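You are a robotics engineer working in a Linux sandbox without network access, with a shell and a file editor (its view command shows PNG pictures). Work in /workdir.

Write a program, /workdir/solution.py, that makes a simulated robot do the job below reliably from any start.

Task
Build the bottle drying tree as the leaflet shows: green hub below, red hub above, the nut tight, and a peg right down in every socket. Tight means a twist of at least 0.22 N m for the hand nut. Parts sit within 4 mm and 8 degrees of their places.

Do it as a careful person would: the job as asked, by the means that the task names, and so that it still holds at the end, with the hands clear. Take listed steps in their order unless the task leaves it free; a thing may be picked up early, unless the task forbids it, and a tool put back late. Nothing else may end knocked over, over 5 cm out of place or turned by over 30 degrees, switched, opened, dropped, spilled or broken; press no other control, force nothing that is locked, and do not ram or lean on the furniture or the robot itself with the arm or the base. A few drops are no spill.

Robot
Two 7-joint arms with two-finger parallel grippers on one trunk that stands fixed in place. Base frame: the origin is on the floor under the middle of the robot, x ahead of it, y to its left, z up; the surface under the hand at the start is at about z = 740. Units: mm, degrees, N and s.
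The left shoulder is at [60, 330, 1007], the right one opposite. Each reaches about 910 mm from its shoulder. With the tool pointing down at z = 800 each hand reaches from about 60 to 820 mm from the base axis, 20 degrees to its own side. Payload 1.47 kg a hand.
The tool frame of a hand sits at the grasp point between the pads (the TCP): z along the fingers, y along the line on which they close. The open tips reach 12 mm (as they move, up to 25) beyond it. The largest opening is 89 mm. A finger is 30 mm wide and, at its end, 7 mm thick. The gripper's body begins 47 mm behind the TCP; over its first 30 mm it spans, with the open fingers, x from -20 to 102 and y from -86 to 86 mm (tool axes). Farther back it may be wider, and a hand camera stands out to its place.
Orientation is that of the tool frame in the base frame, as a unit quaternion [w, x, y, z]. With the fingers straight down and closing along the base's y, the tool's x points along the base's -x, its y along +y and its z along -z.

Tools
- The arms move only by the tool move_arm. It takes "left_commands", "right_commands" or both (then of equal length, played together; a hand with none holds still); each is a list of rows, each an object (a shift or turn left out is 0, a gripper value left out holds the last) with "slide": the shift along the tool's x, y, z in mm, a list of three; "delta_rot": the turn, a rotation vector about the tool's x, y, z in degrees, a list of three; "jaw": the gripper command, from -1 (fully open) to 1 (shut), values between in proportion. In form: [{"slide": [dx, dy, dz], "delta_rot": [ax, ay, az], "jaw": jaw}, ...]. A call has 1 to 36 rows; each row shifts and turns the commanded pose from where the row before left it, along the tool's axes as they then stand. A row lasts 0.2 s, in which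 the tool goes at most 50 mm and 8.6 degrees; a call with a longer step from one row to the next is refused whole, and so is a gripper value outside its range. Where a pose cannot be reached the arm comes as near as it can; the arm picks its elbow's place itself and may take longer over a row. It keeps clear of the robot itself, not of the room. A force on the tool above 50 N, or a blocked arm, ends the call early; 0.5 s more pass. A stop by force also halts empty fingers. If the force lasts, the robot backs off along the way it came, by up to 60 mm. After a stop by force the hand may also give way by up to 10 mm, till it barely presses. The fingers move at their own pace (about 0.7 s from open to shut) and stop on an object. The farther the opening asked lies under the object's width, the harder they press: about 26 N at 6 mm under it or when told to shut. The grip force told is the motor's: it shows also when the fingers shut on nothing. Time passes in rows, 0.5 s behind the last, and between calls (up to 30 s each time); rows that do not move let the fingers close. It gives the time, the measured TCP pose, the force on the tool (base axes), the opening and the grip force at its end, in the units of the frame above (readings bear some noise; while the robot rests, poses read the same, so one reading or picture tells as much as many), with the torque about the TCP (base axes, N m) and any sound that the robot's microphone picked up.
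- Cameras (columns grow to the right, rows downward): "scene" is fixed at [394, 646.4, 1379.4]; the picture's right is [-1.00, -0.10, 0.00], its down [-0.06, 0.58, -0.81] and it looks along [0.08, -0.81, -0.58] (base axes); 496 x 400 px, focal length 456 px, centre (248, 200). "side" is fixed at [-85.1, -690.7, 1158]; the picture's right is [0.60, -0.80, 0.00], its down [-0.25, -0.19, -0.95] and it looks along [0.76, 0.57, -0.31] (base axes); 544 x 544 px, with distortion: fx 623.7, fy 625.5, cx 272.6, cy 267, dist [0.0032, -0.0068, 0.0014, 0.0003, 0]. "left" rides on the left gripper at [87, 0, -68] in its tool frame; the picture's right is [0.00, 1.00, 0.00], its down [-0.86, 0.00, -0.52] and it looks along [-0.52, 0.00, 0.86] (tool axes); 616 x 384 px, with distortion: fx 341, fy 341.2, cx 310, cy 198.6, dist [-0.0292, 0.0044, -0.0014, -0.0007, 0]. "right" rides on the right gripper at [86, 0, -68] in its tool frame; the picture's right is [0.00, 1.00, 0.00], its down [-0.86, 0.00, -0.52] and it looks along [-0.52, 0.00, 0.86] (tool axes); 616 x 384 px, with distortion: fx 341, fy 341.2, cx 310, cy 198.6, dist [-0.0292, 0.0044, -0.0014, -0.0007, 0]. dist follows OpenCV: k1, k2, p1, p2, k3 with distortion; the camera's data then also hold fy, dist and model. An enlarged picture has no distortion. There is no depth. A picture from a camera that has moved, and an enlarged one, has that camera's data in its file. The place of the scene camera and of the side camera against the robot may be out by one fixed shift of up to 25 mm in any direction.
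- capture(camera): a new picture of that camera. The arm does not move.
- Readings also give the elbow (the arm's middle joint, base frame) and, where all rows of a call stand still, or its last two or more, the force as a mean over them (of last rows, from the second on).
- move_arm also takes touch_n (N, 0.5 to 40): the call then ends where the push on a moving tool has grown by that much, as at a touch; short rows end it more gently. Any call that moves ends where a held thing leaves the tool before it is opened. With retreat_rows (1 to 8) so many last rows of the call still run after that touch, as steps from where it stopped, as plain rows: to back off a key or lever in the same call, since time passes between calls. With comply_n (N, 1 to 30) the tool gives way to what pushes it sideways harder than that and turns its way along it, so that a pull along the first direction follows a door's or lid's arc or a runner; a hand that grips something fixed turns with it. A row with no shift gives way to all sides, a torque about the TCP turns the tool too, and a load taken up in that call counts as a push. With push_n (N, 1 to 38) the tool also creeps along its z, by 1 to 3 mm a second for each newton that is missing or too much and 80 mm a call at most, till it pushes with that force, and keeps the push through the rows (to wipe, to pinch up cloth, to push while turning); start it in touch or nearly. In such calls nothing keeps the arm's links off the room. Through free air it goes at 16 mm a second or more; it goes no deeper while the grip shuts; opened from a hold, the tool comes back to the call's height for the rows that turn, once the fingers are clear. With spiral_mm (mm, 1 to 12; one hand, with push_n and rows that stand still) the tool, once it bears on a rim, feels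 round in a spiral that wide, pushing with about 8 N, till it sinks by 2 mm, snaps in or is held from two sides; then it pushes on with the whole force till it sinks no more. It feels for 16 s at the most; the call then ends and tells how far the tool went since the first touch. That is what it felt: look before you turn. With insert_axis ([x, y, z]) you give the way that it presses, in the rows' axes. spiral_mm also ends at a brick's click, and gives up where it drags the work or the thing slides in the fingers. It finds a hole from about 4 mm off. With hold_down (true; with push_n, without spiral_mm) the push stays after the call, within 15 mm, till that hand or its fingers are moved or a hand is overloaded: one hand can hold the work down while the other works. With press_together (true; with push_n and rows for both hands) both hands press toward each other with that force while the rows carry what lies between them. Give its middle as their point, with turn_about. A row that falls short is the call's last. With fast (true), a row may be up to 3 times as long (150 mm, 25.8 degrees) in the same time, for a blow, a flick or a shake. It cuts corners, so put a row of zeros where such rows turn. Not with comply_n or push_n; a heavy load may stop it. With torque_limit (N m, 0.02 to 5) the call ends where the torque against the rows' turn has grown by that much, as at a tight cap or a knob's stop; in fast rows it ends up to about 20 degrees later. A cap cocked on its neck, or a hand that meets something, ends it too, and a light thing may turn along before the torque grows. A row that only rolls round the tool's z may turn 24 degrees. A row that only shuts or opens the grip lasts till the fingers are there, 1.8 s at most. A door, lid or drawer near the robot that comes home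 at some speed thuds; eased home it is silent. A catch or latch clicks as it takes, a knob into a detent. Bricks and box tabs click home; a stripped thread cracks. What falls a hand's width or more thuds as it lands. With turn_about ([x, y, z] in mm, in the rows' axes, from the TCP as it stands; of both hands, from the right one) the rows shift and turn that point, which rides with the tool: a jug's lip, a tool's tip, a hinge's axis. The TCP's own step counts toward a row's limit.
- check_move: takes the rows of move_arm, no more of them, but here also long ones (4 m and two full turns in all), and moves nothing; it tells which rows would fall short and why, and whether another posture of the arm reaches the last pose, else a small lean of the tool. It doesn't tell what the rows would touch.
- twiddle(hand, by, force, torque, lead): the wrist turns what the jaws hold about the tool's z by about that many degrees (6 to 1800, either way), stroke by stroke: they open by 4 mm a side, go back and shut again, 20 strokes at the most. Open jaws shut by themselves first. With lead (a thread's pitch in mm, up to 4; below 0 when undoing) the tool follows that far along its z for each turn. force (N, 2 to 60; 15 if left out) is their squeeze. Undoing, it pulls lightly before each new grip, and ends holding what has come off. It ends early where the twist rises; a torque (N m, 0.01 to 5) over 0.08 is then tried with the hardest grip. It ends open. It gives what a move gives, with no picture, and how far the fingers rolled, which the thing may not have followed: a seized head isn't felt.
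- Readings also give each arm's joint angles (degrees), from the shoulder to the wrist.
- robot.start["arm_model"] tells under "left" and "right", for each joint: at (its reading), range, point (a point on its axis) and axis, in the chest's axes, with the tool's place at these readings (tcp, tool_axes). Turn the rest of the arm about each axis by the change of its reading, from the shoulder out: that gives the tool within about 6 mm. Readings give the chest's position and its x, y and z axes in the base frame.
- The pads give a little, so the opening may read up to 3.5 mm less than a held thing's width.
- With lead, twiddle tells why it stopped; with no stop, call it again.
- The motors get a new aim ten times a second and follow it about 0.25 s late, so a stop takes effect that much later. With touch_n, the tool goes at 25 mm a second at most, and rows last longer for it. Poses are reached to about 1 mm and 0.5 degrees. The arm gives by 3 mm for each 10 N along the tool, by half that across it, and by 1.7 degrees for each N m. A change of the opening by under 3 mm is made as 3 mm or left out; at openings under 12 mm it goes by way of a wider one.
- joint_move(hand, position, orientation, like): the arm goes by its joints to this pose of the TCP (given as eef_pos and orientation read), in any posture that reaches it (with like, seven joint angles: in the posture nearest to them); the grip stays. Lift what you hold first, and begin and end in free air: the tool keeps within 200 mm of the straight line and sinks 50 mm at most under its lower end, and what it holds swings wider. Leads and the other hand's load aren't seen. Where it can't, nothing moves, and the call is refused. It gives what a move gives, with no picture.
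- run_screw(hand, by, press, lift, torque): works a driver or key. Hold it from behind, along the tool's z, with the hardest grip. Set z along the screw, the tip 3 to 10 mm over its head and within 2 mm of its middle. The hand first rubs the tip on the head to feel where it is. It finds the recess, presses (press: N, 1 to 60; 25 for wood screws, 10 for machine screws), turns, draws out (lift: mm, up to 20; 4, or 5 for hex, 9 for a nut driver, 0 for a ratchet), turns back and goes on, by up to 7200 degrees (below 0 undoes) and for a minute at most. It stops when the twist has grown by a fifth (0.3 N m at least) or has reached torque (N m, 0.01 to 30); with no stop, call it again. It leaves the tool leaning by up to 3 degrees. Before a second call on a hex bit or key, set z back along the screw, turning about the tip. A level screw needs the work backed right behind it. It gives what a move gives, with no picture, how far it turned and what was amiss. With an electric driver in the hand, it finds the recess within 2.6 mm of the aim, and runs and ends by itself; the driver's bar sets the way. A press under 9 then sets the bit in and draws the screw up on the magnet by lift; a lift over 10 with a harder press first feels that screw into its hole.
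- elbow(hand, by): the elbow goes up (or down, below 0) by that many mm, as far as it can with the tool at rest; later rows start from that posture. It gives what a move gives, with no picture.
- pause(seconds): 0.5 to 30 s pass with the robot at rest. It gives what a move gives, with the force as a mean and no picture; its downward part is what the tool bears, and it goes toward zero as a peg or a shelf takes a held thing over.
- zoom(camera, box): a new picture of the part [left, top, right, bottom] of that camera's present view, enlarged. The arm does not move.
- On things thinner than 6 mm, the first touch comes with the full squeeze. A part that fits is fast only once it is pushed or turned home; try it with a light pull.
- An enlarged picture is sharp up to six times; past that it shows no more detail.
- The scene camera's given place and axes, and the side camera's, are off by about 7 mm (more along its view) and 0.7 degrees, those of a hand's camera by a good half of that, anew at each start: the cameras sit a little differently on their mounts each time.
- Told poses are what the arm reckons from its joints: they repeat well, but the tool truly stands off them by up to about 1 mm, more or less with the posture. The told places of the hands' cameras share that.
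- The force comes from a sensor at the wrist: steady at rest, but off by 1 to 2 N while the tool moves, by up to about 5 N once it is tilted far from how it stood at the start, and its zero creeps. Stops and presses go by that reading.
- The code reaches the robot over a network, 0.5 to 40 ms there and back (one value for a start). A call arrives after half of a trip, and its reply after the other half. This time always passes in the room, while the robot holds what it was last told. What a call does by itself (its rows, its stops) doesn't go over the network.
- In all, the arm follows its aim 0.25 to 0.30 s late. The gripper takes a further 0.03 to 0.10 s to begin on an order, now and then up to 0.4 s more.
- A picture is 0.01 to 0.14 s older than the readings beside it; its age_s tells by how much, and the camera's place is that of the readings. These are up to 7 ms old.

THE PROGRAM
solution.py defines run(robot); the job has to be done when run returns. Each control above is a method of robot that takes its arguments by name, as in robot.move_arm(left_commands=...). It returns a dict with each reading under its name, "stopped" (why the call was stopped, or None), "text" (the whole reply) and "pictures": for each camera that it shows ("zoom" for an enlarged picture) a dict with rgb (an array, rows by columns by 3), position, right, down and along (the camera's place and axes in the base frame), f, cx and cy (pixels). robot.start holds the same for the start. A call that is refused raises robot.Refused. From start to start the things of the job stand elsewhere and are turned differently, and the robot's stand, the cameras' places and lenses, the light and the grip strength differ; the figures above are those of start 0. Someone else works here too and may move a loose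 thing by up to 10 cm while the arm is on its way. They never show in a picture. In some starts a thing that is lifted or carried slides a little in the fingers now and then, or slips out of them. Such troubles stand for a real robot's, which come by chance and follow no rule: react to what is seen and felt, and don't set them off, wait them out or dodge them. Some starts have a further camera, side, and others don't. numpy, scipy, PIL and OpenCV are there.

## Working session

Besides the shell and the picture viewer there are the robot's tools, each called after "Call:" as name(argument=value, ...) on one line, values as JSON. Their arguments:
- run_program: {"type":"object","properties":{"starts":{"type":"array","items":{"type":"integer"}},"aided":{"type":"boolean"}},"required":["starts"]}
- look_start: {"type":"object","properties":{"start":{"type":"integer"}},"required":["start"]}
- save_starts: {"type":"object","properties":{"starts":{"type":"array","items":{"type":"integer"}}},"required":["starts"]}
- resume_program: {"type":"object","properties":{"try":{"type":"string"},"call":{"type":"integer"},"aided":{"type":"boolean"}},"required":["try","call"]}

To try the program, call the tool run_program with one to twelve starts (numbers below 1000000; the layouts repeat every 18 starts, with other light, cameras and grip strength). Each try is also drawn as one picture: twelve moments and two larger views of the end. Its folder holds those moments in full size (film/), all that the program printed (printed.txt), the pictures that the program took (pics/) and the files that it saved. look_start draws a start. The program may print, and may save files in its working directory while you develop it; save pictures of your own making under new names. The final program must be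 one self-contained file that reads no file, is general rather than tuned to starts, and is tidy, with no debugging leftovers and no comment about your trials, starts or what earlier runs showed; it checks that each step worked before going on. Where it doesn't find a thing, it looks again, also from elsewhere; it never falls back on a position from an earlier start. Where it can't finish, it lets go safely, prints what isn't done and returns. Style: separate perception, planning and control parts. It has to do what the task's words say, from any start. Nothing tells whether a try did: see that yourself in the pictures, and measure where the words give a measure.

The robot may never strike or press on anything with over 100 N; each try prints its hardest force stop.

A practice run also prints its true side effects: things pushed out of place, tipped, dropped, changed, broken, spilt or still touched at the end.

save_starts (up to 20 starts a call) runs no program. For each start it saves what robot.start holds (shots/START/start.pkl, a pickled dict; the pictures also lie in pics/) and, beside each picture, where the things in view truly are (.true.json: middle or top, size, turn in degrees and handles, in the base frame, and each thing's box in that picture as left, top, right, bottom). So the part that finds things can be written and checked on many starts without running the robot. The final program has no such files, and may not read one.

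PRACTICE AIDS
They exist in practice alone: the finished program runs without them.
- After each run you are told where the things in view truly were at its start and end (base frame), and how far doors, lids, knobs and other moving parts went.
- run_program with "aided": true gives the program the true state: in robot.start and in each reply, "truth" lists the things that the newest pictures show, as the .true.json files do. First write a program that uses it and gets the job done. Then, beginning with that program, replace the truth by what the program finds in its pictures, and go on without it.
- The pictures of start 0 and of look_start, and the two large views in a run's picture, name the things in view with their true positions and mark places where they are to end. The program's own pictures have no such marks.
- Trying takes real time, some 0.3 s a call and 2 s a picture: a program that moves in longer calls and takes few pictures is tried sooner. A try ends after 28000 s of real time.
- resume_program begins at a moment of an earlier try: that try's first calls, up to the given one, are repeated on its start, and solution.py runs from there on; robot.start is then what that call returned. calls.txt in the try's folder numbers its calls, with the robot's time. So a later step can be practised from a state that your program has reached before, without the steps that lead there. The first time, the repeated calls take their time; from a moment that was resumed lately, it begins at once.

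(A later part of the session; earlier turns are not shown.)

```bash
cd /workdir && cat src/35_bench.py src/60_scout.py
```

```text
# ======================================================================================
# What is believed of the workplace
# ======================================================================================


class Bench:
    """What is believed of the table and of the things on it."""

    def __init__(self):
        self.things, self.outline = [], None

    def planes(self):
        """Until the table has been looked over, all up to above the tallest part counts as taken."""
        return [(Z, TABLE_Z + 225)] if self.outline is None else [(Z, TABLE_Z), wall_behind(self.outline)]

    def all(self, kind):
        return [thing for thing in self.things if thing.kind is kind]

    def one(self, kind):
        return next(iter(self.all(kind)), None)

    def riding_on(self, holder):
        return [thing for thing in self.things if thing.holder is holder]

    def loose(self, kind):
        return [thing for thing in self.all(kind) if thing.holder in [None] + self.all(BLOCK)]

    def lose(self, part):
        part.put(part.pose)
        part.astray = True

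    def regain(self, part, pose):
        """Notes where a part that was astray has been found."""
        kind, middle = part.kind, shift(part.kind.height / 2 * Z)
        if kind is SPACER and pose[2, 2] < 0:
            pose = pose @ end_for_end(kind)
        if kind is PEG:
            ends = place(pose, [[0, 0, 0], [0, 0, PEG_LENGTH]])
            if ends[:, 2].max() < TABLE_Z + 9:
                ends[:, 2] = TABLE_Z + kind.width / 2
            pose = frame_along(ends[1] - ends[0], ends.mean(0)) @ inverse(middle)
        part.put(pose)
        part.astray = False
        if not part.tumbled:
            part.put(upright(*pose[:2, 3], TABLE_Z, yaw_of(pose)))

    def placed(self, without=()):
        return [thing for thing in self.things if thing not in without and not thing.astray]

    def balls(self, without=()):
        return np.vstack([thing.balls() for thing in self.placed(without)] + [np.zeros((0, 4))])

    def seat_on_post(self, kind):
        return Seat(kind, shift(SEAT_Z[kind.name] * Z), self.one(DISH), STUD_Z - SEAT_Z[kind.name])

    def seats_for_pegs(self, holder):
        if holder.kind is BLOCK:
            return [Seat(PEG, hole, holder, HOLE_DEPTH) for hole in BLOCK_HOLES]
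        return [Seat(PEG, mouth @ shift(-SOCKET_DEPTH * Z), holder, SOCKET_DEPTH) for mouth in holder.kind.mouths]

    def occupant(self, seat):
        riders = [thing for thing in self.riding_on(seat.holder) if thing.kind is seat.kind]
        return next((thing for thing in riders if length((inverse(seat.local) @ thing.local)[:2, 3]) < 8), None)

    def empty_holes(self, holders=(BLOCK,)):
        seats = [seat for thing in self.things if thing.kind in holders for seat in self.seats_for_pegs(thing)]
        return [seat for seat in seats if not self.occupant(seat)]

    def empty_seats_near(self, part):
        """The seats into which the part may have got from where it was last, the nearest first."""
        seats = self.empty_holes((BLOCK, GREEN_HUB, RED_HUB)) if part.kind is PEG else [self.seat_on_post(part.kind)]
        away = [length((seat.pose - part.pose)[:2, 3]) for seat in seats]
        return [seats[i] for i in np.argsort(away) if away[i] < 120]

    def inset(self, spot):
        """How far the spot lies inside the table's edge; below 0 also behind the leaflet's foot."""
        inset = cv2.pointPolygonTest(self.outline, tuple(map(float, spot[:2])), True)
        for leaflet in self.all(LEAFLET):
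            back, across, _ = place(inverse(leaflet.pose), spot)
            inset = min(inset, max(-back, abs(across) - LEAFLET_WIDTH / 2))
        return inset

    def seats_on_table(self, part, turns=(np.eye(4),)):
        """Handy seats with room all round, in which the part lies turned in one of these ways."""
        spots = np.transpose(grid(np.arange(320, 700, 60.0), np.arange(-420, 440, 70.0), [TABLE_Z]))
        kind, balls = part.kind, self.balls([part])
        balls[:, 2] = TABLE_Z
        room = np.minimum(distances(spots, balls), [self.inset(spot) for spot in spots])
        order = np.argsort(length(spots[:, :2] - [420, 0]) - 3 * np.minimum(room, 110))
        spots = spots[order][room[order] > 50][:max(3, 10 // len(turns))]
        lies = turns @ shift(-kind.height / 2 * Z)
        lies = shift(np.outer(-place(lies, kind.shape.points)[..., 2].min(1), Z)) @ lies
        return [Seat(kind, shift(spot), lie=lie) for spot in spots for lie in lies]


# ======================================================================================
# Perception with the arms: looking the table over, and measuring things from close by
# ======================================================================================

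KIT = {DISH: 1, BLOCK: 2, GREEN_HUB: 1, RED_HUB: 1, SPACER: 1, NUT: 1}


class Scout:
    """Keeps what is believed of the bench true to what the hand cameras show."""

    def __init__(self, crew):
        self.crew, self.bench, self.calibrated = crew, crew.bench, set()

    def with_blockers(self, view, without=()):
        view.blockers += [(thing.kind.shape, thing.pose) for thing in self.bench.placed(without)]
        return view

    def close_up(self, arm, thing, border, spot=None):
        """An enlarged view of a thing, or of the room that it may take up round a spot."""
        balls = thing.balls() if spot is None else balls_at(spot, thing.kind.patch[1])
        view = self.with_blockers(arm.zoom_on(balls[:, :3], border + balls[:, 3].max()), [thing])
        if thing.kind is PEG and thing.holder is None:
            view.bring_out_wood()
        return view

    def sight(self, arm, thing, reach=20.0):
        """The pose of a thing that stands upright within reach mm of where it is believed to, or None."""
        if arm.sees(thing.balls()[:, :3]) < 0.7:
            return None
        kind, (height, lean) = thing.kind, (1, 0.2) if arm in self.calibrated else (20, 3)
        guess = Guess(thing.pose, [reach, reach, height, lean, lean, 0.1 if kind is DISH else kind.period / 2])
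        pose, support = locate([self.close_up(arm, thing, reach)], kind.shape, guess, 1.0 if kind.width < 50 else 2.0)
        return pose if support > GOOD_SUPPORT else None

    def survey(self):
        """Finds all that stands on the table, from ever more lookouts, and then all that has fallen."""
        charts, found = [], [thing for thing in self.bench.things if thing.astray or thing.tumbled]
        for part in found:
            self.bench.lose(part)
        for arm in self.crew.lookouts():
            charts.append(Chart(arm.look()))
            for kind in KIT:
                self.find_in(charts[-1], arm, kind, found)
            if len(charts) >= 4 and not self.bench.one(LEAFLET):
                self.map_surroundings(charts)
            if self.bench.one(LEAFLET) and not self.missing(found):
                break
        for part in [thing for kind in FITTING_GRIPS for thing in self.bench.all(kind)]:
            if part.astray or part.kind in self.missing(found):
                self.track_down(part)
                found.append(part)
        self.crew.stand_back()
        if self.missing(found):
            raise Setback("not found on the table: " + ", ".join(kind.name for kind in self.missing(found)))

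    def missing(self, found):
        return [kind for kind, count in KIT.items()
                if sum(thing in found or thing.holder is not None for thing in self.bench.all(kind)) < count]

    def map_surroundings(self, charts):
        self.bench.outline, pose = table_outline(charts), find_leaflet(charts)
        if pose is not None:
            self.bench.things.append(Thing(LEAFLET, pose))

    def find_in(self, chart, arm, kind, found):
        """Takes a close look at each patch of the kind's colour, and adds what it proves to be to found."""
        for spot in chart.spots(kind) if kind in self.missing(found) else []:
            taken = any(length(spot - t.pose[:3, 3]) < t.kind.width / 2 + 10 for t in found if not t.astray)
            if taken or kind not in self.missing(found):
                continue
            known = [thing for thing in self.bench.all(kind) if thing not in found]
            thing = min(known, key=lambda t: length(t.pose[:3, 3] - spot), default=None) or Thing(kind, shift(spot))
            before = thing.pose
            thing.put(upright(*spot, yaw_of(before)))
            pose = self.sight(arm, thing, 20 + kind.width / 8)
            thing.put(before if pose is None else upright(*pose[:2, 3], TABLE_Z, yaw_of(pose)))
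            if pose is not None:
                found.append(thing)
                if not known:
                    self.bench.things += [thing] + [Thing(k, local, thing) for k, local in COMES_WITH.get(kind, [])]

    def track_down(self, part):
        """Looks for a part in the seats near where it was last, then round there, then all over the table."""
        self.bench.lose(part)
        self.crew.stand_back()
        for seat in self.bench.empty_seats_near(part):
            caught = [] if part.kind in (PEG, NUT) else [seat.depth - (STUD_Z - SHOULDER_Z)]
            if any(self.height_in(part, seat, 1, height) is not None for height in [0.0] + caught):
                return
        below = np.r_[part.middle[:2], TABLE_Z]
        for arm in itertools.chain(self.crew.viewpoints(below, 3 * [420], [5, 25]), self.crew.lookouts()):
            for spot, axis in self.glimpses(arm, part)[:2]:
                stops = self.crew.viewpoints(spot, 3 * [280], [10, 25, 40], across=axis * (part.kind is PEG))
                views = [self.close_up(each, part, 25.0, spot) for each in stops]
                pose, support = locate_tumbled(views, part.kind, spot, 20.0) if len(views) > 1 else (None, 0.0)
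                if support > GOOD_SUPPORT:
                    return self.bench.regain(part, pose)
        raise Setback(f"the {part.kind.name} is nowhere to be found")

    def glimpses(self, arm, part):
        """The middles and axes of all that looks like the part from where the arm is, the likeliest first."""
        found = []
        for spot in Chart(self.with_blockers(arm.look())).blobs(part.kind):
            if self.bench.inset(spot) > -15:
                view = self.close_up(arm, part, 35.0, spot)
                pose, support = locate_tumbled([view], part.kind, spot, 30.0)
                pixel = view.project(place(pose, part.kind.height / 2 * Z))[0]
                found += [(support, view.on_level(pixel, spot[2]), pose[:3, 2])] * bool(support > GOOD_SUPPORT)
        return [glimpse[1:] for glimpse in sorted(found, key=lambda glimpse: -glimpse[0])]

    def calibrate(self, arm):
        """Finds how the camera sits on the hand, by looking at a hub from several sides."""
        hub = min(self.bench.all(GREEN_HUB) + self.bench.all(RED_HUB),
                  key=lambda thing: length(thing.pose[:3, 3] - arm.kinematics.shoulder))
        sightings = []
        for _ in self.crew.viewpoints(place(hub.pose, 35 * Z), [260] + 5 * [170], [5, 30, 50], arms=[arm]):
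            pose = self.sight(arm, hub)
            if pose is None:
                raise Setback(f"the {hub.kind.name} is not where it was")
            camera = arm.pose @ arm.mount
            sightings.append((camera, inverse(camera) @ pose))
        correction, disagreement = solve_mount(sightings) if len(sightings) > 3 else (None, np.inf)
        if disagreement > 2.0:
            raise Setback(f"too few views of the {hub.kind.name} agree")
        arm.mount = arm.mount @ correction
        self.calibrated.add(arm)

    def inspect_tree(self):
        """Tells from close by how the square post, and so the whole tree, is turned."""
        dish, red_hub = self.bench.one(DISH), self.bench.one(RED_HUB)
        top = red_hub if red_hub.holder is dish else self.bench.one(POST)
        for arm in self.crew.viewpoints(place(dish.pose, SHOULDER_Z * Z), 3 * [200], [30, 45]):
            pose = self.sight(arm, top)
            if pose is not None:
                pose = pose @ inverse(top.local)
                dish.put(upright(*pose[:2, 3], TABLE_Z, yaw_of(pose)))
                return
        raise Setback(f"the {top.kind.name} does not show where the dish stands")

    def inspect(self, thing):
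        """Measures a thing on the tree from two sides."""
        stops = self.crew.viewpoints(thing.middle, 2 * [220], [30, 45, 60])
        self.pinpoint([self.close_up(arm, thing, 8.0) for arm in stops], thing)

    def confirm(self, arm, part, within=8.0):
        """Measures a part anew; it has to be close to where it was believed to be."""
        if part.tumbled:
            guess = Guess(part.pose, [1.5, 3, 3, 2, 1, 1], shift(part.kind.height / 2 * Z))
        else:
            guess = Guess(part.pose, [2, 2, 0.5, 4, 4, 0.1] if part.kind is PEG else [8, 8, 0.5, 0.1, 0.1, 30])
        pose, support = locate([self.close_up(arm, part, 10.0)], part.kind.shape, guess)
        if support < FAIR_SUPPORT or np.max(length(part.balls(pose) - part.balls())) > within:
            raise Setback(f"the {part.kind.name} is not where it was")
        part.put(pose, part.holder)

    def close_up_held(self, viewer, part, border):
        """An enlarged view of a held part, given in the frame of the tool that holds it."""
        view, arm = self.close_up(viewer, part, border), part.holder
        view.pose, view.blockers = inverse(arm.pose) @ view.pose, [(fingers_shape(arm.opening), np.eye(4))]
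        return view

    def inspect_held(self, arm):
        """Looks at the held part from the side, with the other hand's camera, which can tell a slide from a tip."""
        part = self.crew.held_by(arm)
        stops = self.crew.viewpoints(part.middle, 3 * [270], [70, 85], [self.crew.other(arm)], arm.pose[:3, 0])
        for viewer in stops:
            view, guess = self.close_up_held(viewer, part, 30.0), guess_held(part.kind, part.local, 30, 40)
            in_hand, support = locate([view], part.kind.shape, guess)
            if support > GOOD_SUPPORT:
                part.local = in_hand
                return

    def take_bearings(self, arm, part, landmark=None):
        """Looks from two sides at how the held part lies in the fingers, and at a landmark beyond it."""
        held, beyond = [], []
        for tool in self.crew.leeway(arm):
            arm.feel_to(tool)
            arm.rest()
            held.append(self.close_up_held(arm, part, 14.0))
            if landmark and arm.sees(landmark.balls()[:, :3]) > 0.2:
                beyond.append(self.close_up(arm, landmark, 8.0))
        in_hand, support = locate_held(held, part.kind, part.local)
        if support < GOOD_SUPPORT or not arm.holds(part):
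            raise Setback(f"the {part.kind.name} is not in the fingers as it was gripped")
        part.local = in_hand
        self.pinpoint(beyond, landmark)

    def pinpoint(self, views, thing):
        """Measures a thing if enough of it is in sight, and moves what it rides on to match."""
        if sum(len(view.edges_of(thing.kind.shape, thing.pose)[0]) for view in views) < 50:
            return
        pose, support = locate(views, thing.kind.shape, Guess(thing.pose, [6, 6, 1, 0.1, 0.1, 6]))
        if support < FAIR_SUPPORT:
            raise Setback(f"the {thing.kind.name} is not where it was")
        tree, moved = thing.holder, shift((pose - thing.pose)[:3, 3])
        if tree:
            tree.put(pose @ inverse(thing.local) if thing.kind is POST else moved @ tree.pose)
        thing.put(pose, tree)

    def height_in(self, part, seat, tries=3, expected=0.0):
        """How far the part stands over the bottom of the seat, seen from the side; None if it does not show there."""
        before, kind, there = (part.local, part.holder), part.kind, shift(expected * Z)
        span = [1.5, 1.5, 25, 3, 3, 0.1] if kind is PEG else [2.5, 2.5, 15, 2, 2, kind.period / 2]
        aim = place(seat.pose @ there, 0.8 * kind.height * Z)
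        for arm in self.crew.viewpoints(aim, tries * [200], [25, 45, 65], across=seat.pose[:3, 2]):
            part.local, part.holder = seat.local @ there, seat.holder
            pose, support = locate([self.close_up(arm, part, 25.0)], kind.shape, Guess(part.pose, span))
            if support > GOOD_SUPPORT:
                part.put(pose, seat.holder)
                part.astray = False
                return seat.height_of(part)
            part.local, part.holder = before
        return None
```

```bash
cd /workdir && cat src/70_hands.py src/80_task.py; cat dev/nw.py dev/e9.py
```

```text
# ======================================================================================
# Control: taking parts and fitting them
# ======================================================================================

# The nut has to hold 0.22 N m; the wrist's readings need a margin on top of that.
PROOF_TORQUE, TIGHTENING_TORQUE = 0.26, 0.31
# The dish would turn along with the nut unless it is pressed on the table.
STEADYING_PUSH = 8.0


class Fitter:
    """The handling steps. One that fails takes the hand clear, and raises a Setback."""

    def __init__(self, crew, scout):
        self.crew, self.scout, self.bench = crew, scout, crew.bench

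    def pick(self, errand, lift=LIFT):
        arm, part, opening = errand.arm, errand.part, opening_for(errand.part.kind, errand.hold)
        arm.open_to(opening)
        likeness = self.crew.enter(arm, pick_routes(part, errand.hold[None])[0], opening)
        part.local, outside = part.local @ likenesses(part)[likeness], arm.pose
        try:
            for short in (30, 0):
                self.scout.confirm(arm, part)
                arm.feel_to(backed_off(part.pose @ errand.hold, short))
                arm.rest()
            self.scout.confirm(arm, part, 3.0)
            arm.shut()
            lifted = shift(lift * way_out(part)) @ arm.pose
            part.put(part.pose, arm)
            if not arm.holds(part):
                raise Setback(f"the fingers shut to {arm.opening:.0f} mm on the {part.kind.name}")
            arm.feel_to(lifted, 15)
        except Setback:
            if part.holder is not None:
                self.bench.lose(part)
            arm.open_to(opening)
            arm.line_to(outside, 10)
            raise

    def let_go(self, arm, part):
        arm.open_to(opening_for(part.kind, inverse(part.local)))
        part.put(part.pose)
        arm.line_to(backed_off(arm.pose, LEAVE_DISTANCE), 10)
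        arm.rest()

    @contextmanager
    def delivering(self, arm, part, seat, landmark=None):
        """Starts the held part into its seat, and lets go of it after the work within.

        If anything fails, the hand comes clear of the seat: with the part if that comes easily, else without it.
        """
        offset = (inverse(seat.pose) @ part.pose)[:3, 3]
        started = length(offset[:2]) < 5 and offset[2] < seat.depth - 3
        if not started:
            hold = inverse(part.local)
            twin = self.crew.enter(arm, put_routes(seat, hold[None])[0], opening_for(part.kind, hold))
            seat.local = seat.local @ twins(part.kind)[twin]
        try:
            if landmark and not started:
                self.scout.take_bearings(arm, part, landmark)
                self.feel_in(arm, part, seat)
            yield
        except Setback:
            arm.rest()
            rise = max(0.0, seat.depth + HOVER - seat.height_of(part)) * seat.pose[:3, 2]
            if not arm.holds(part) or arm.line_to(shift(rise) @ arm.pose, 5, touch_n=10):
                self.let_go(arm, part)
                self.bench.lose(part)
            raise
        self.let_go(arm, part)
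        part.local, part.holder = seat.local @ seat.lie, seat.holder

    def feel_in(self, arm, part, seat):
        """Finds the way into the seat; where the part meets the rim, it is tried ever farther to the side."""
        arm.feel_to(seat.tool_for(part, seat.depth + HOVER / 2))
        for count in range(14):
            aside = rotate(seat.pose @ spin(Z, 137.5 * count), 1.3 * math.sqrt(count) * X)
            arm.settle_on(shift(aside) @ seat.tool_for(part, seat.depth + 4))
            if self.feed(arm, part, seat, seat.depth - 6, arm.rest(), 3) < seat.depth - 3:
                return
        raise Setback(f"the {part.kind.name} did not find its way in")

    def feed(self, arm, part, seat, height, idle, limit, stride=8.0):
        """Moves the part down to that height over its seat, or till it meets limit N; gives the height reached.

        idle is the force on the tool when nothing pushes. Under load the arm bends aside, which jams the part;
        so after each stride the hand is steered back on a line, and that line gives way to side forces.
        """
        line = place(inverse(seat.pose), arm.pose[:3, 3])[:2]
        for _ in range(20):
            force, now = rotate(inverse(seat.pose), arm.rest() - idle), seat.height_of(part)
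            if now < height + 0.7 or force[2] > limit - 1.5 or self.crew.has_dropped(arm):
                break
            line += MM_PER_NEWTON * force[:2] * (length(force[:2]) > 1.2)
            way = np.r_[line - place(inverse(seat.pose), arm.pose[:3, 3])[:2], -min(now - height, stride)]
            goal = shift(rotate(seat.pose, way)) @ arm.pose
            if arm.line_to(goal, max(stride / 8, 1), touch_n=limit - force[2]) and seat.height_of(part) > now - 1.0:
                break
        arm.rest()
        if self.crew.has_dropped(arm):
            raise Setback(f"the {part.kind.name} slipped out of the fingers")
        return seat.height_of(part)

    def lower(self, arm, part, seat, idle):
        """Takes the part down, briskly at first, till it rests on something."""
        self.feed(arm, part, seat, 6, idle, 9, 40.0)
        self.feed(arm, part, seat, -10, idle, 4)

    def set_down(self, arm, part, seat):
        """Puts the held part on the table, or a peg in a hole of a block."""
        with self.delivering(arm, part, seat, seat.holder):
            if seat.holder is None:
                with suppress(Setback):
                    self.scout.take_bearings(arm, part)
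                arm.feel_to(seat.tool_for(part, HOVER))
            self.lower(arm, part, seat, arm.rest())

    def slide_on(self, arm, part, seat):
        """Threads a hub or the spacer on the square post, turning it to and fro where it catches."""
        with self.delivering(arm, part, seat, self.bench.one(POST)):
            idle, shoulder = arm.rest(), seat.depth - (STUD_Z - SHOULDER_Z)
            for twist in (3, -6, 9, -12, 15, -18, 9):
                if self.feed(arm, part, seat, shoulder - 12, idle, 5) < shoulder - 8:
                    return self.lower(arm, part, seat, idle)
                arm.line_to(part.pose @ shift(Z) @ spin(Z, twist) @ inverse(part.local))
            raise Setback(f"the {part.kind.name} did not go on the post")

    def screw_on(self, arm, nut, seat):
        """Sets the nut on the stud, runs it down, and feels that it is tight."""
        with self.delivering(arm, nut, seat, self.bench.one(RED_HUB)):
            self.feed(arm, nut, seat, seat.depth - 8, arm.rest(), 3)
            for _ in range(5):
                if arm.twiddle(1800, TIGHTENING_TORQUE, THREAD_PITCH):
                    break
            torque = arm.tighten(TIGHTENING_TORQUE, STEADYING_PUSH)
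        if torque < PROOF_TORQUE:
            raise Setback(f"the nut took a twist of only {torque:.2f} N m")
        print(f"The nut took a twist of {torque:.2f} N m.")

    def plug_in(self, arm, peg, seat):
        """Pushes the peg through the socket's tight part, then to its bottom with no more than the grip can bear."""
        with self.delivering(arm, peg, seat, seat.holder):
            idle = arm.rest()
            if self.feed(arm, peg, seat, -8, idle, 4, 3.0) < -7:
                raise Setback("the peg met nothing, so it is not in the socket")
            self.feed(arm, peg, seat, 1, idle, 22, 3.0)
            self.feed(arm, peg, seat, -4, idle, 16, 2.0)

    def press_home(self, peg, seat):
        """Pushes on the peg's end with the shut finger tips; gives the height over its seat at which it stopped."""
        routes, dislike = press_routes(seat, max(seat.height_of(peg), 0.0) + 8), 10 * awkwardness(PRESSING_HOLDS)
        self.crew.stand_back()
        arm = min(self.crew.arms, key=lambda arm: np.min(self.crew.rate(arm, routes, 0)[0] + dislike))
        arm.shut()
        chosen = self.crew.enter(arm, routes, 0, dislike)
        hold, start = PRESSING_HOLDS[chosen], routes[chosen, 0]
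        arm.settle_on(start)
        idle = arm.rest()
        arm.line_to(seat.pose @ hold, 3.0, touch_n=4)
        height = self.feed(arm, Thing(PEG, inverse(hold), arm), seat, -4, idle, 32, 2.5)
        arm.line_to(shift(35 * seat.pose[:3, 2]) @ arm.pose, 5)
        return height


# ======================================================================================
# The job
# ======================================================================================

ATTEMPTS = 8
SEEN_HOME, FELT_HOME = 2.0, 3.0


class Job:
    """The leaflet's steps, in their order."""

    def __init__(self, robot):
        self.bench = Bench()
        self.crew = Crew(robot, self.bench)
        self.scout = Scout(self.crew)
        self.fitter = Fitter(self.crew, self.scout)
        self.done, self.tried, self.setbacks = [], [], 0

    def steps(self):
        steps = [(f"the {kind.name} on the post", self.stack, kind) for kind in (GREEN_HUB, SPACER, RED_HUB)]
        steps += [("the nut tight", self.stack, NUT)]
        steps += [(f"peg {n} in the {hub.name}", self.add_peg, hub) for hub in (GREEN_HUB, RED_HUB) for n in "1234"]
        return steps

    def undone(self):
        return [name for name, _, _ in self.steps()[len(self.done):]]

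    def errands(self, parts, seats, holds):
        self.crew.stand_back()
        return share_out(plan_errands(self.crew.arms, self.crew.obstacles, parts, seats, holds, self.tried))

    def pick(self, errand, lift=LIFT):
        self.tried.append(errand)
        self.fitter.pick(errand, lift)
        return errand.arm, errand.part, errand.seat

    def take_stock(self):
        """Looks at everything anew."""
        self.crew.note_losses()
        if len(self.scout.calibrated) < 2:
            self.scout.survey()
        for arm in self.crew.arms:
            if arm not in self.scout.calibrated:
                self.scout.calibrate(arm)
        self.scout.survey()
        for arm in filter(self.crew.held_by, self.crew.arms):
            self.scout.inspect_held(arm)

    def put_by(self, arm, anywhere):
        """Frees the hand: a peg goes back in a block unless anywhere will do, anything else on the table."""
        part = self.crew.held_by(arm)
        holes = self.bench.empty_holes() if part.kind is PEG and not anywhere else []
        seat = self.crew.handiest(arm, holes) or self.crew.handiest(arm, self.bench.seats_on_table(part))
        if seat is None:
            raise Setback(f"there is no place to put the {part.kind.name} by")
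        self.fitter.set_down(arm, part, seat)

    def fetch(self, kind, seats, later=()):
        """Gets a part in hand for one of the seats, sparing those that suit the later seats; gives arm, part, seat."""
        for arm in filter(self.crew.held_by, self.crew.arms):
            seat = self.crew.handiest(arm, seats) if self.setbacks % 2 else None
            if seat:
                return arm, self.crew.held_by(arm), seat
            self.put_by(arm, self.setbacks > ATTEMPTS / 2)
        for _ in range(5):
            fallen = [part for part in self.bench.loose(kind) if part.tumbled][:1]
            parts = fallen or self.bench.loose(kind)
            holds = FALLEN_PEG_GRIPS if fallen and kind is PEG else FITTING_GRIPS[kind]
            errands = [e for e in self.errands(parts, [*seats, *later * (not fallen)], holds) if e.seat in seats]
            if errands:
                return self.pick(max(errands, key=lambda errand: errand.cost))
            self.fitter.set_down(*self.pick(self.plan_relay(parts, seats)))
            if fallen:
                self.scout.survey()
        raise Setback(f"no hand can take the {kind.name} so as to fit it")

    def plan_relay(self, parts, seats):
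        """An errand that stands a part where a hand can take it to one of the seats, or else lays it in the open."""
        part, kind = parts[0], parts[0].kind
        stands = self.bench.empty_holes() if kind is PEG else self.bench.seats_on_table(part)
        stands = [stand for stand in stands if self.errands([stand], seats, FITTING_GRIPS[kind])]
        rests = [self.bench.seats_on_table(part, turns) for turns in RESTS[kind] if part.tumbled]
        hold_sets = shifting_grips(part, Obstacles(self.bench.balls(), self.bench.planes()))
        for stops, holds in itertools.product(filter(None, [stands] + rests), hold_sets):
            for errand in self.errands(parts, stops, holds):
                return errand
        raise Setback(f"no hand can get at the {kind.name}")

    def measure(self, part, seat):
        """How far over the bottom of its seat the camera shows the part."""
        height = self.scout.height_in(part, seat)
        if height is None:
            self.bench.lose(part)
            raise Setback(f"the {part.kind.name} does not show in its place")
        return height

    def stack(self, kind):
        part, seat = self.bench.one(kind), self.bench.seat_on_post(kind)
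        if self.bench.occupant(seat):
            errands = self.errands([part], [seat], FITTING_GRIPS[kind])
            if not errands:
                raise Setback(f"no hand can get at the {kind.name}")
            arm = self.pick(errands[0], 0.0)[0]
        else:
            arm = self.fetch(kind, [seat])[0]
        (self.fitter.screw_on if kind is NUT else self.fitter.slide_on)(arm, part, seat)
        if abs(self.measure(part, seat)) > FELT_HOME:
            raise Setback(f"the {kind.name} is not right down")
        return part

    def open_sockets(self, kind):
        return [seat for seat in self.bench.seats_for_pegs(self.bench.one(kind))
                if self.bench.occupant(seat) not in self.done]

    def add_peg(self, kind):
        now, later = self.open_sockets(kind), self.open_sockets(RED_HUB) if kind is GREEN_HUB else []
        seat = next(filter(self.bench.occupant, now), None)
        if seat is None:
            self.scout.inspect(self.bench.one(kind))
            arm, peg, seat = self.fetch(PEG, now, later)
            self.fitter.plug_in(arm, peg, seat)
        peg = self.bench.occupant(seat)
        if abs(self.measure(peg, seat)) > SEEN_HOME and abs(self.fitter.press_home(peg, seat)) > FELT_HOME:
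            raise Setback("the peg is not right down")
        peg.local = seat.local
        return peg

    def carry_out(self):
        """Goes through the steps; after a setback everything is looked at anew, and the step is tried again."""
        while self.undone() and self.setbacks < ATTEMPTS:
            name, action, kind = self.steps()[len(self.done)]
            try:
                if self.setbacks or not self.done:
                    self.take_stock()
                self.scout.inspect_tree()
                self.done.append(action(kind))
                self.tried, self.setbacks = [], 0
            except Setback as setback:
                print(f"Setback with {name}: {setback}")
                self.setbacks += 1

    def leave(self):
        """Puts by what is still held, and takes the hands clear."""
        for anywhere in (False, True, True):
            try:
                self.crew.note_losses()
                for arm in filter(self.crew.held_by, self.crew.arms):
                    self.put_by(arm, anywhere)
            except Setback as setback:
                print(f"Setback on leaving: {setback}")
        with suppress(Setback):
            self.crew.stand_back()


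def run(robot):
    job = Job(robot)
    try:
        job.carry_out()
    finally:
        job.leave()
        print("Not done: " + "; ".join(job.undone()) if job.undone() else "The drying tree is built.")
from rec import *
import types
def crew_of(st):
    bench=Bench(); crew=Crew.__new__(Crew); crew.bench=bench; crew.arms=[]
    class A: pass
    for side,a in st['arms'].items():
        k=Kinematics.__new__(Kinematics); k.__dict__.update(a['kin']); o=A(); o.__dict__.update(a,side=side,kinematics=k); crew.arms.append(o)
    arms={a.side:a for a in crew.arms}
    T=[Thing(KN[n],l) for n,l,h,a in st['things']]
    for t,(n,l,h,a) in zip(T,st['things']): t.holder=arms[h] if isinstance(h,str) else None if h is None else T[h]; t.astray=a
    bench.things,bench.outline=T,st['outline']; return crew,arms
if __name__=='__main__':
  for st in stream(sys.argv[1],'noway.pkl'):
    crew,arms=crew_of(st); arm=arms[st['arm']]; ob=crew.obstacles(arm); k=arm.kinematics
    costs,post=crew.rate(arm,st['routes'],st['opening']); print(st['call'],st['arm'],np.sort(costs)[:6],st['routes'][:,0,:3,3].mean(0))
    for i in np.argsort(costs)[:5]:
        if np.isfinite(costs[i]):
            t=time.time(); p=next(joint_paths(k,arm.joints,post[i],arm.opening,ob,crew.load(arm)),None)
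            print('  ',post[i].round(),ob.clearance(k,post[i],arm.opening,crew.load(arm)),ob.clearance(k,post[i],arm.opening),ob.hand_clearance(k.forward(post[i])[0],arm.opening),p and len(p),'%.1f'%(time.time()-t))

# injected drops
ATTEMPTS=5
_R=[None]; _TODO={}
def _drop(arm,part):
    log('INJECT drop',_name(part)); arm.open_to(arm.opening+16); arm.rest(); arm.shut(); raise Setback('injected drop of the '+part.kind.name)
def _next(part): return part and _TODO.get(part.kind) and _JOB[0].setbacks==0 and _TODO[part.kind][0]
_sw=Arm.swing_to
def _swing(self,joints):
    part=_JOB[0].crew.held_by(self)
    if _next(part)=='way':
        _TODO[part.kind].pop(0); _sw(self,self.joints+(joints-self.joints)*_R[0].uniform(0.2,0.9)); _drop(self,part)
    _sw(self,joints)
Arm.swing_to=_swing
_tb2=Scout.take_bearings
def _tb3(self,arm,part,landmark=None):
    mode=_next(part)
    if mode=='hover':
        _TODO[part.kind].pop(0); arm.feel_to(self.crew.leeway(arm)[_R[0].integers(2)]); _drop(arm,part)
    if mode=='slide':
        _TODO[part.kind].pop(0); g=guess_held(part.kind,part.local,1,1); log('INJECT slide, truly',six(part.local)); part.local=g.after(np.array([0,4,-17,_R[0].choice([-14,14]),0,0.]))
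    return _tb2(self,arm,part,landmark)
Scout.take_bearings=_tb3
_steps=Job.steps
Job.steps=lambda self:_steps(self)[:7]
_run2=run
def run(robot):
    _R[0]=np.random.default_rng(int(abs(robot.start['left_eef_pos'][1])*10+robot.start['pictures']['left']['f']*100))
    for k in (GREEN_HUB,SPACER,RED_HUB,NUT): _TODO[k]=[_R[0].choice(['way','hover'])]
    _TODO[PEG]=['slide','way','hover']
    _run2(robot)
```

```bash
cd /workdir && ls runs | tail -20; cat dev/lg.sh dev/show.py dev/rec.py; cat src/30_find.py
```

```text
017_start43
017_start44
017_start45
017_start52
018_start43
019_start52
020_start21
020_start36
020_start37
020_start38
020_start41
020_start43
020_start45
020_start52
021_start54
021_start55
021_start57
021_start59
021_start61
021_start65
#!/bin/bash
# lg.sh run from to
awk -v a=$2 -v b=$3 '{n=substr($1,2)+0; if(n>=a&&n<=b) print}' /workdir/runs/$1*/log.txt | tr -s ' ' | cut -c1-${4:-150}
import sys,glob
sys.path.insert(0,'/workdir/dev')
from mont import mont
from PIL import Image
d=glob.glob('/workdir/runs/'+sys.argv[1]+'*')[0]
F=[f for n in sys.argv[2].split(',') for f in sorted(glob.glob(d+'/fit/%03d_*'%int(n)))]
mont([Image.open(f) for f in F],'/tmp/m.png',min(len(F),3),float(sys.argv[3]) if len(sys.argv)>3 else 0.8)
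from layouts import *
from PIL import Image
KN={k.name:k for k in (GREEN_HUB,RED_HUB,SPACER,NUT,PEG,BLOCK,DISH,POST,LEAFLET)}
def stream(run,name):
    d=glob.glob('/workdir/runs/'+run+'*')[0]; out=[]
    with open(d+'/'+name,'rb') as f:
        while True:
            try: out.append(dict(pickle.load(f),dir=d))
            except EOFError: return out
def fits(run): return stream(run,'fits.pkl')
def views_of(r):
    F=[f for _,f in sorted((int(os.path.basename(f).split('_')[0]),f) for f in glob.glob(r['dir']+'/pics/*zoom*.png'))]; V=[]
    for d in r['views']:
        f=F[d['zoom']-1]; j=json.load(open(f[:-4]+'.json')); j['rgb']=np.array(Image.open(f).convert('RGB'))
        v=View(j,d['pose'],[(KN[n].shape if n else fingers_shape(d['opening']),p) for n,p in d['blockers']])
        if d['wood']: v.bring_out_wood()
        V.append(v)
    return V
# ======================================================================================
# Perception: finding things by their colour, and telling how they stand
# ======================================================================================

CELL = 4.0
FIELD = np.stack(np.meshgrid(np.arange(150, 1300, CELL), np.arange(-900, 900, CELL), indexing="ij"), -1)


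def sort_colours(rgb):
    """Masks of the colours that matter. They are judged against the table's, which cancels light and cast."""
    colour = cv2.GaussianBlur(rgb.astype(np.float32), (0, 0), 1.0) + 6
    green = colour[..., 1]
    red, blue = np.log(colour[..., 0] / green), np.log(colour[..., 2] / green)
    yellowest = blue <= np.percentile(blue, 25)
    red, blue = red - np.median(red[yellowest]), blue - np.median(blue[yellowest])
    table = ((np.abs(red) < 0.1) & (blue < 0.2)).astype(np.float32)
    light = np.log(green * (cv2.blur(table, (121, 121)) + 0.01)
                   / (cv2.blur(green * table, (121, 121)) + 0.01 * np.median(green[yellowest])))
    grey = (blue > 0.28) & (np.abs(red + 0.16) < 0.2)
    return {"table": table, "green": red < -0.4, "red": red > 0.5, "grey": grey, "white": grey & (light > -0.3),
            "black": grey & (light < -0.55), "wood": (red > 0.05) & (red < 0.3) & (blue > 0.05) & (blue < 0.33),
            "tan": np.abs(red + 0.35 * blue - 0.13) < 0.07}


def offsets_within(radius):
    steps = np.arange(-(radius // CELL), radius // CELL + 1) * CELL
    return np.stack(np.meshgrid(steps, steps, indexing="ij"), -1)


def share_under(layer, stencil):
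    return cv2.filter2D(layer, -1, (stencil / stencil.sum()).astype(np.float32), borderType=cv2.BORDER_CONSTANT)


class Chart:
    """A wide view, sorted by colour and laid out over the table as if seen from above."""

    def __init__(self, view):
        self.view, self.masks = view, sort_colours(view.rgb)

    def layer(self, colour, height=0.0):
        """Which cells of FIELD show the colour at that height over the table, and which are in sight."""
        points = np.dstack([FIELD, np.full(FIELD.shape[:2], TABLE_Z + height)])
        pixels = self.view.project(points)[0]
        seen = self.view.contains(pixels, 2)
        seen[seen] = ~self.view.blocked(points[seen], 3.0)
        shown = cv2.remap(self.masks[colour].astype(np.float32), pixels.astype(np.float32), None, cv2.INTER_LINEAR)
        return shown * seen, seen.astype(np.float32)

    def spots(self, kind):
        """Places where a patch of the kind's colour and size lies on the table, the likeliest first."""
        colour, radius, height = kind.patch
        (shown, seen), table = self.layer(colour, height), self.layer("table", height)[0]
        away = length(offsets_within(radius + 32))
        inside, around = away <= radius, (away > radius + 10) & (away <= radius + 32)
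        in_sight = share_under(seen, around) + 1e-3
        score = share_under(shown, inside) + share_under(0.4 * (table - seen) - shown, around) / in_sight
        score *= (share_under(seen, inside) > 0.9) & (in_sight > 0.6)
        found = []
        while score.max() > 0.35 and len(found) < 3:
            best = FIELD[np.unravel_index(score.argmax(), score.shape)]
            near = length(FIELD - best) < 2 * radius
            found.append(np.r_[FIELD[near & (score > score.max() - 0.05)].mean(0), TABLE_Z])
            score[near] = 0
        return found

    def blobs(self, kind):
        """Places close enough together to cover all that shows of the kind's colour."""
        colour, radius, height = kind.patch
        shown, disc, found = self.layer(colour, height)[0], length(offsets_within(radius)) <= radius, []
        while (area := share_under(shown, disc) * disc.sum() * CELL ** 2).max() > 400:
            near = length(FIELD - FIELD[np.unravel_index(area.argmax(), area.shape)]) < radius + 18
            found.append(np.r_[np.average(FIELD[near], 0, shown[near]), TABLE_Z + height])
            shown[near] = 0
        return found


def merged_layer(charts, colour):
    shown, seen = np.sum([chart.layer(colour) for chart in charts], 0)
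    return shown / np.maximum(seen, 1)


def table_outline(charts):
    """Corners of the smallest convex patch that holds all that was seen of the table."""
    bare = cv2.morphologyEx((merged_layer(charts, "table") > 0.45).astype(np.uint8), cv2.MORPH_OPEN, np.ones((11, 11)))
    return cv2.convexHull(FIELD[bare > 0].astype(np.float32))


def wall_behind(outline):
    """The upright plane (normal, offset) through the table's far edge."""
    toward_robot = rotate(spin(Z, wrap(cv2.minAreaRect(outline)[2], 90)), -X)
    return toward_robot, (outline[:, 0] @ toward_robot[:2]).min()


def find_leaflet(charts):
    """The leaflet's pose, from the long straight edge where white meets the table; None if it does not show."""
    white, table = merged_layer(charts, "white"), merged_layer(charts, "table")
    offsets, best_score, guess = offsets_within(LEAFLET_WIDTH / 2 + 70), 0.2, None
    for yaw in np.arange(-60, 60, 2.0):
        back, across = np.moveaxis(offsets @ spin(Z, yaw)[:2, :2], -1, 0)
        inside = (np.abs(back - 10) < 10) & (np.abs(across) < LEAFLET_WIDTH / 2)
        before = (np.abs(back + 10) < 10) & (np.abs(across) < LEAFLET_WIDTH / 2)
        score = share_under(white, inside) * share_under(table, before)
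        for side in (-1, 1):
            beside = (np.abs(back - 20) < 20) & (np.abs(side * across - LEAFLET_WIDTH / 2 - 30) < 30)
            score *= np.clip(2 * share_under(table, beside), 0.5, 1)
        if score.max() > best_score:
            best_score, (x, y) = score.max(), FIELD[np.unravel_index(score.argmax(), score.shape)]
            guess = Guess(upright(x, y, TABLE_Z, yaw), [16, 40, 4, 0.2, 0.2, 4])
    return guess and guess.after(fit_shape([chart.view for chart in charts], LEAFLET.shape, guess, np.zeros(6), 15))


def solve_mount(sightings):
    """How a camera sits off its told place, from sightings (told camera pose, hub in the camera's frame).

    Gives the correction, and by how much (mm) the sightings still disagree.
    """
    told, seen = np.swapaxes(sightings, 0, 1)
    seen, first = seen @ shift(40 * Z), told[0] @ seen[0]

    def misfit(values):
        misses = inverse(upright(*values[6:]) @ shift(40 * Z)) @ told @ nudge(values[:6]) @ seen
        return np.r_[misses[:, :3, 3].ravel() / 0.4, turn_of(misses).ravel() / 0.3,
                     values[:6] / [4, 4, 4, 0.5, 0.5, 0.5], (values[8] - TABLE_Z) / 0.5]

    solution = least_squares(misfit, np.r_[np.zeros(6), first[:3, 3], yaw_of(first)], loss="soft_l1", f_scale=2.0)
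    return nudge(solution.x[:6]), 0.4 * np.abs(solution.fun[:3 * len(told)]).max()
```

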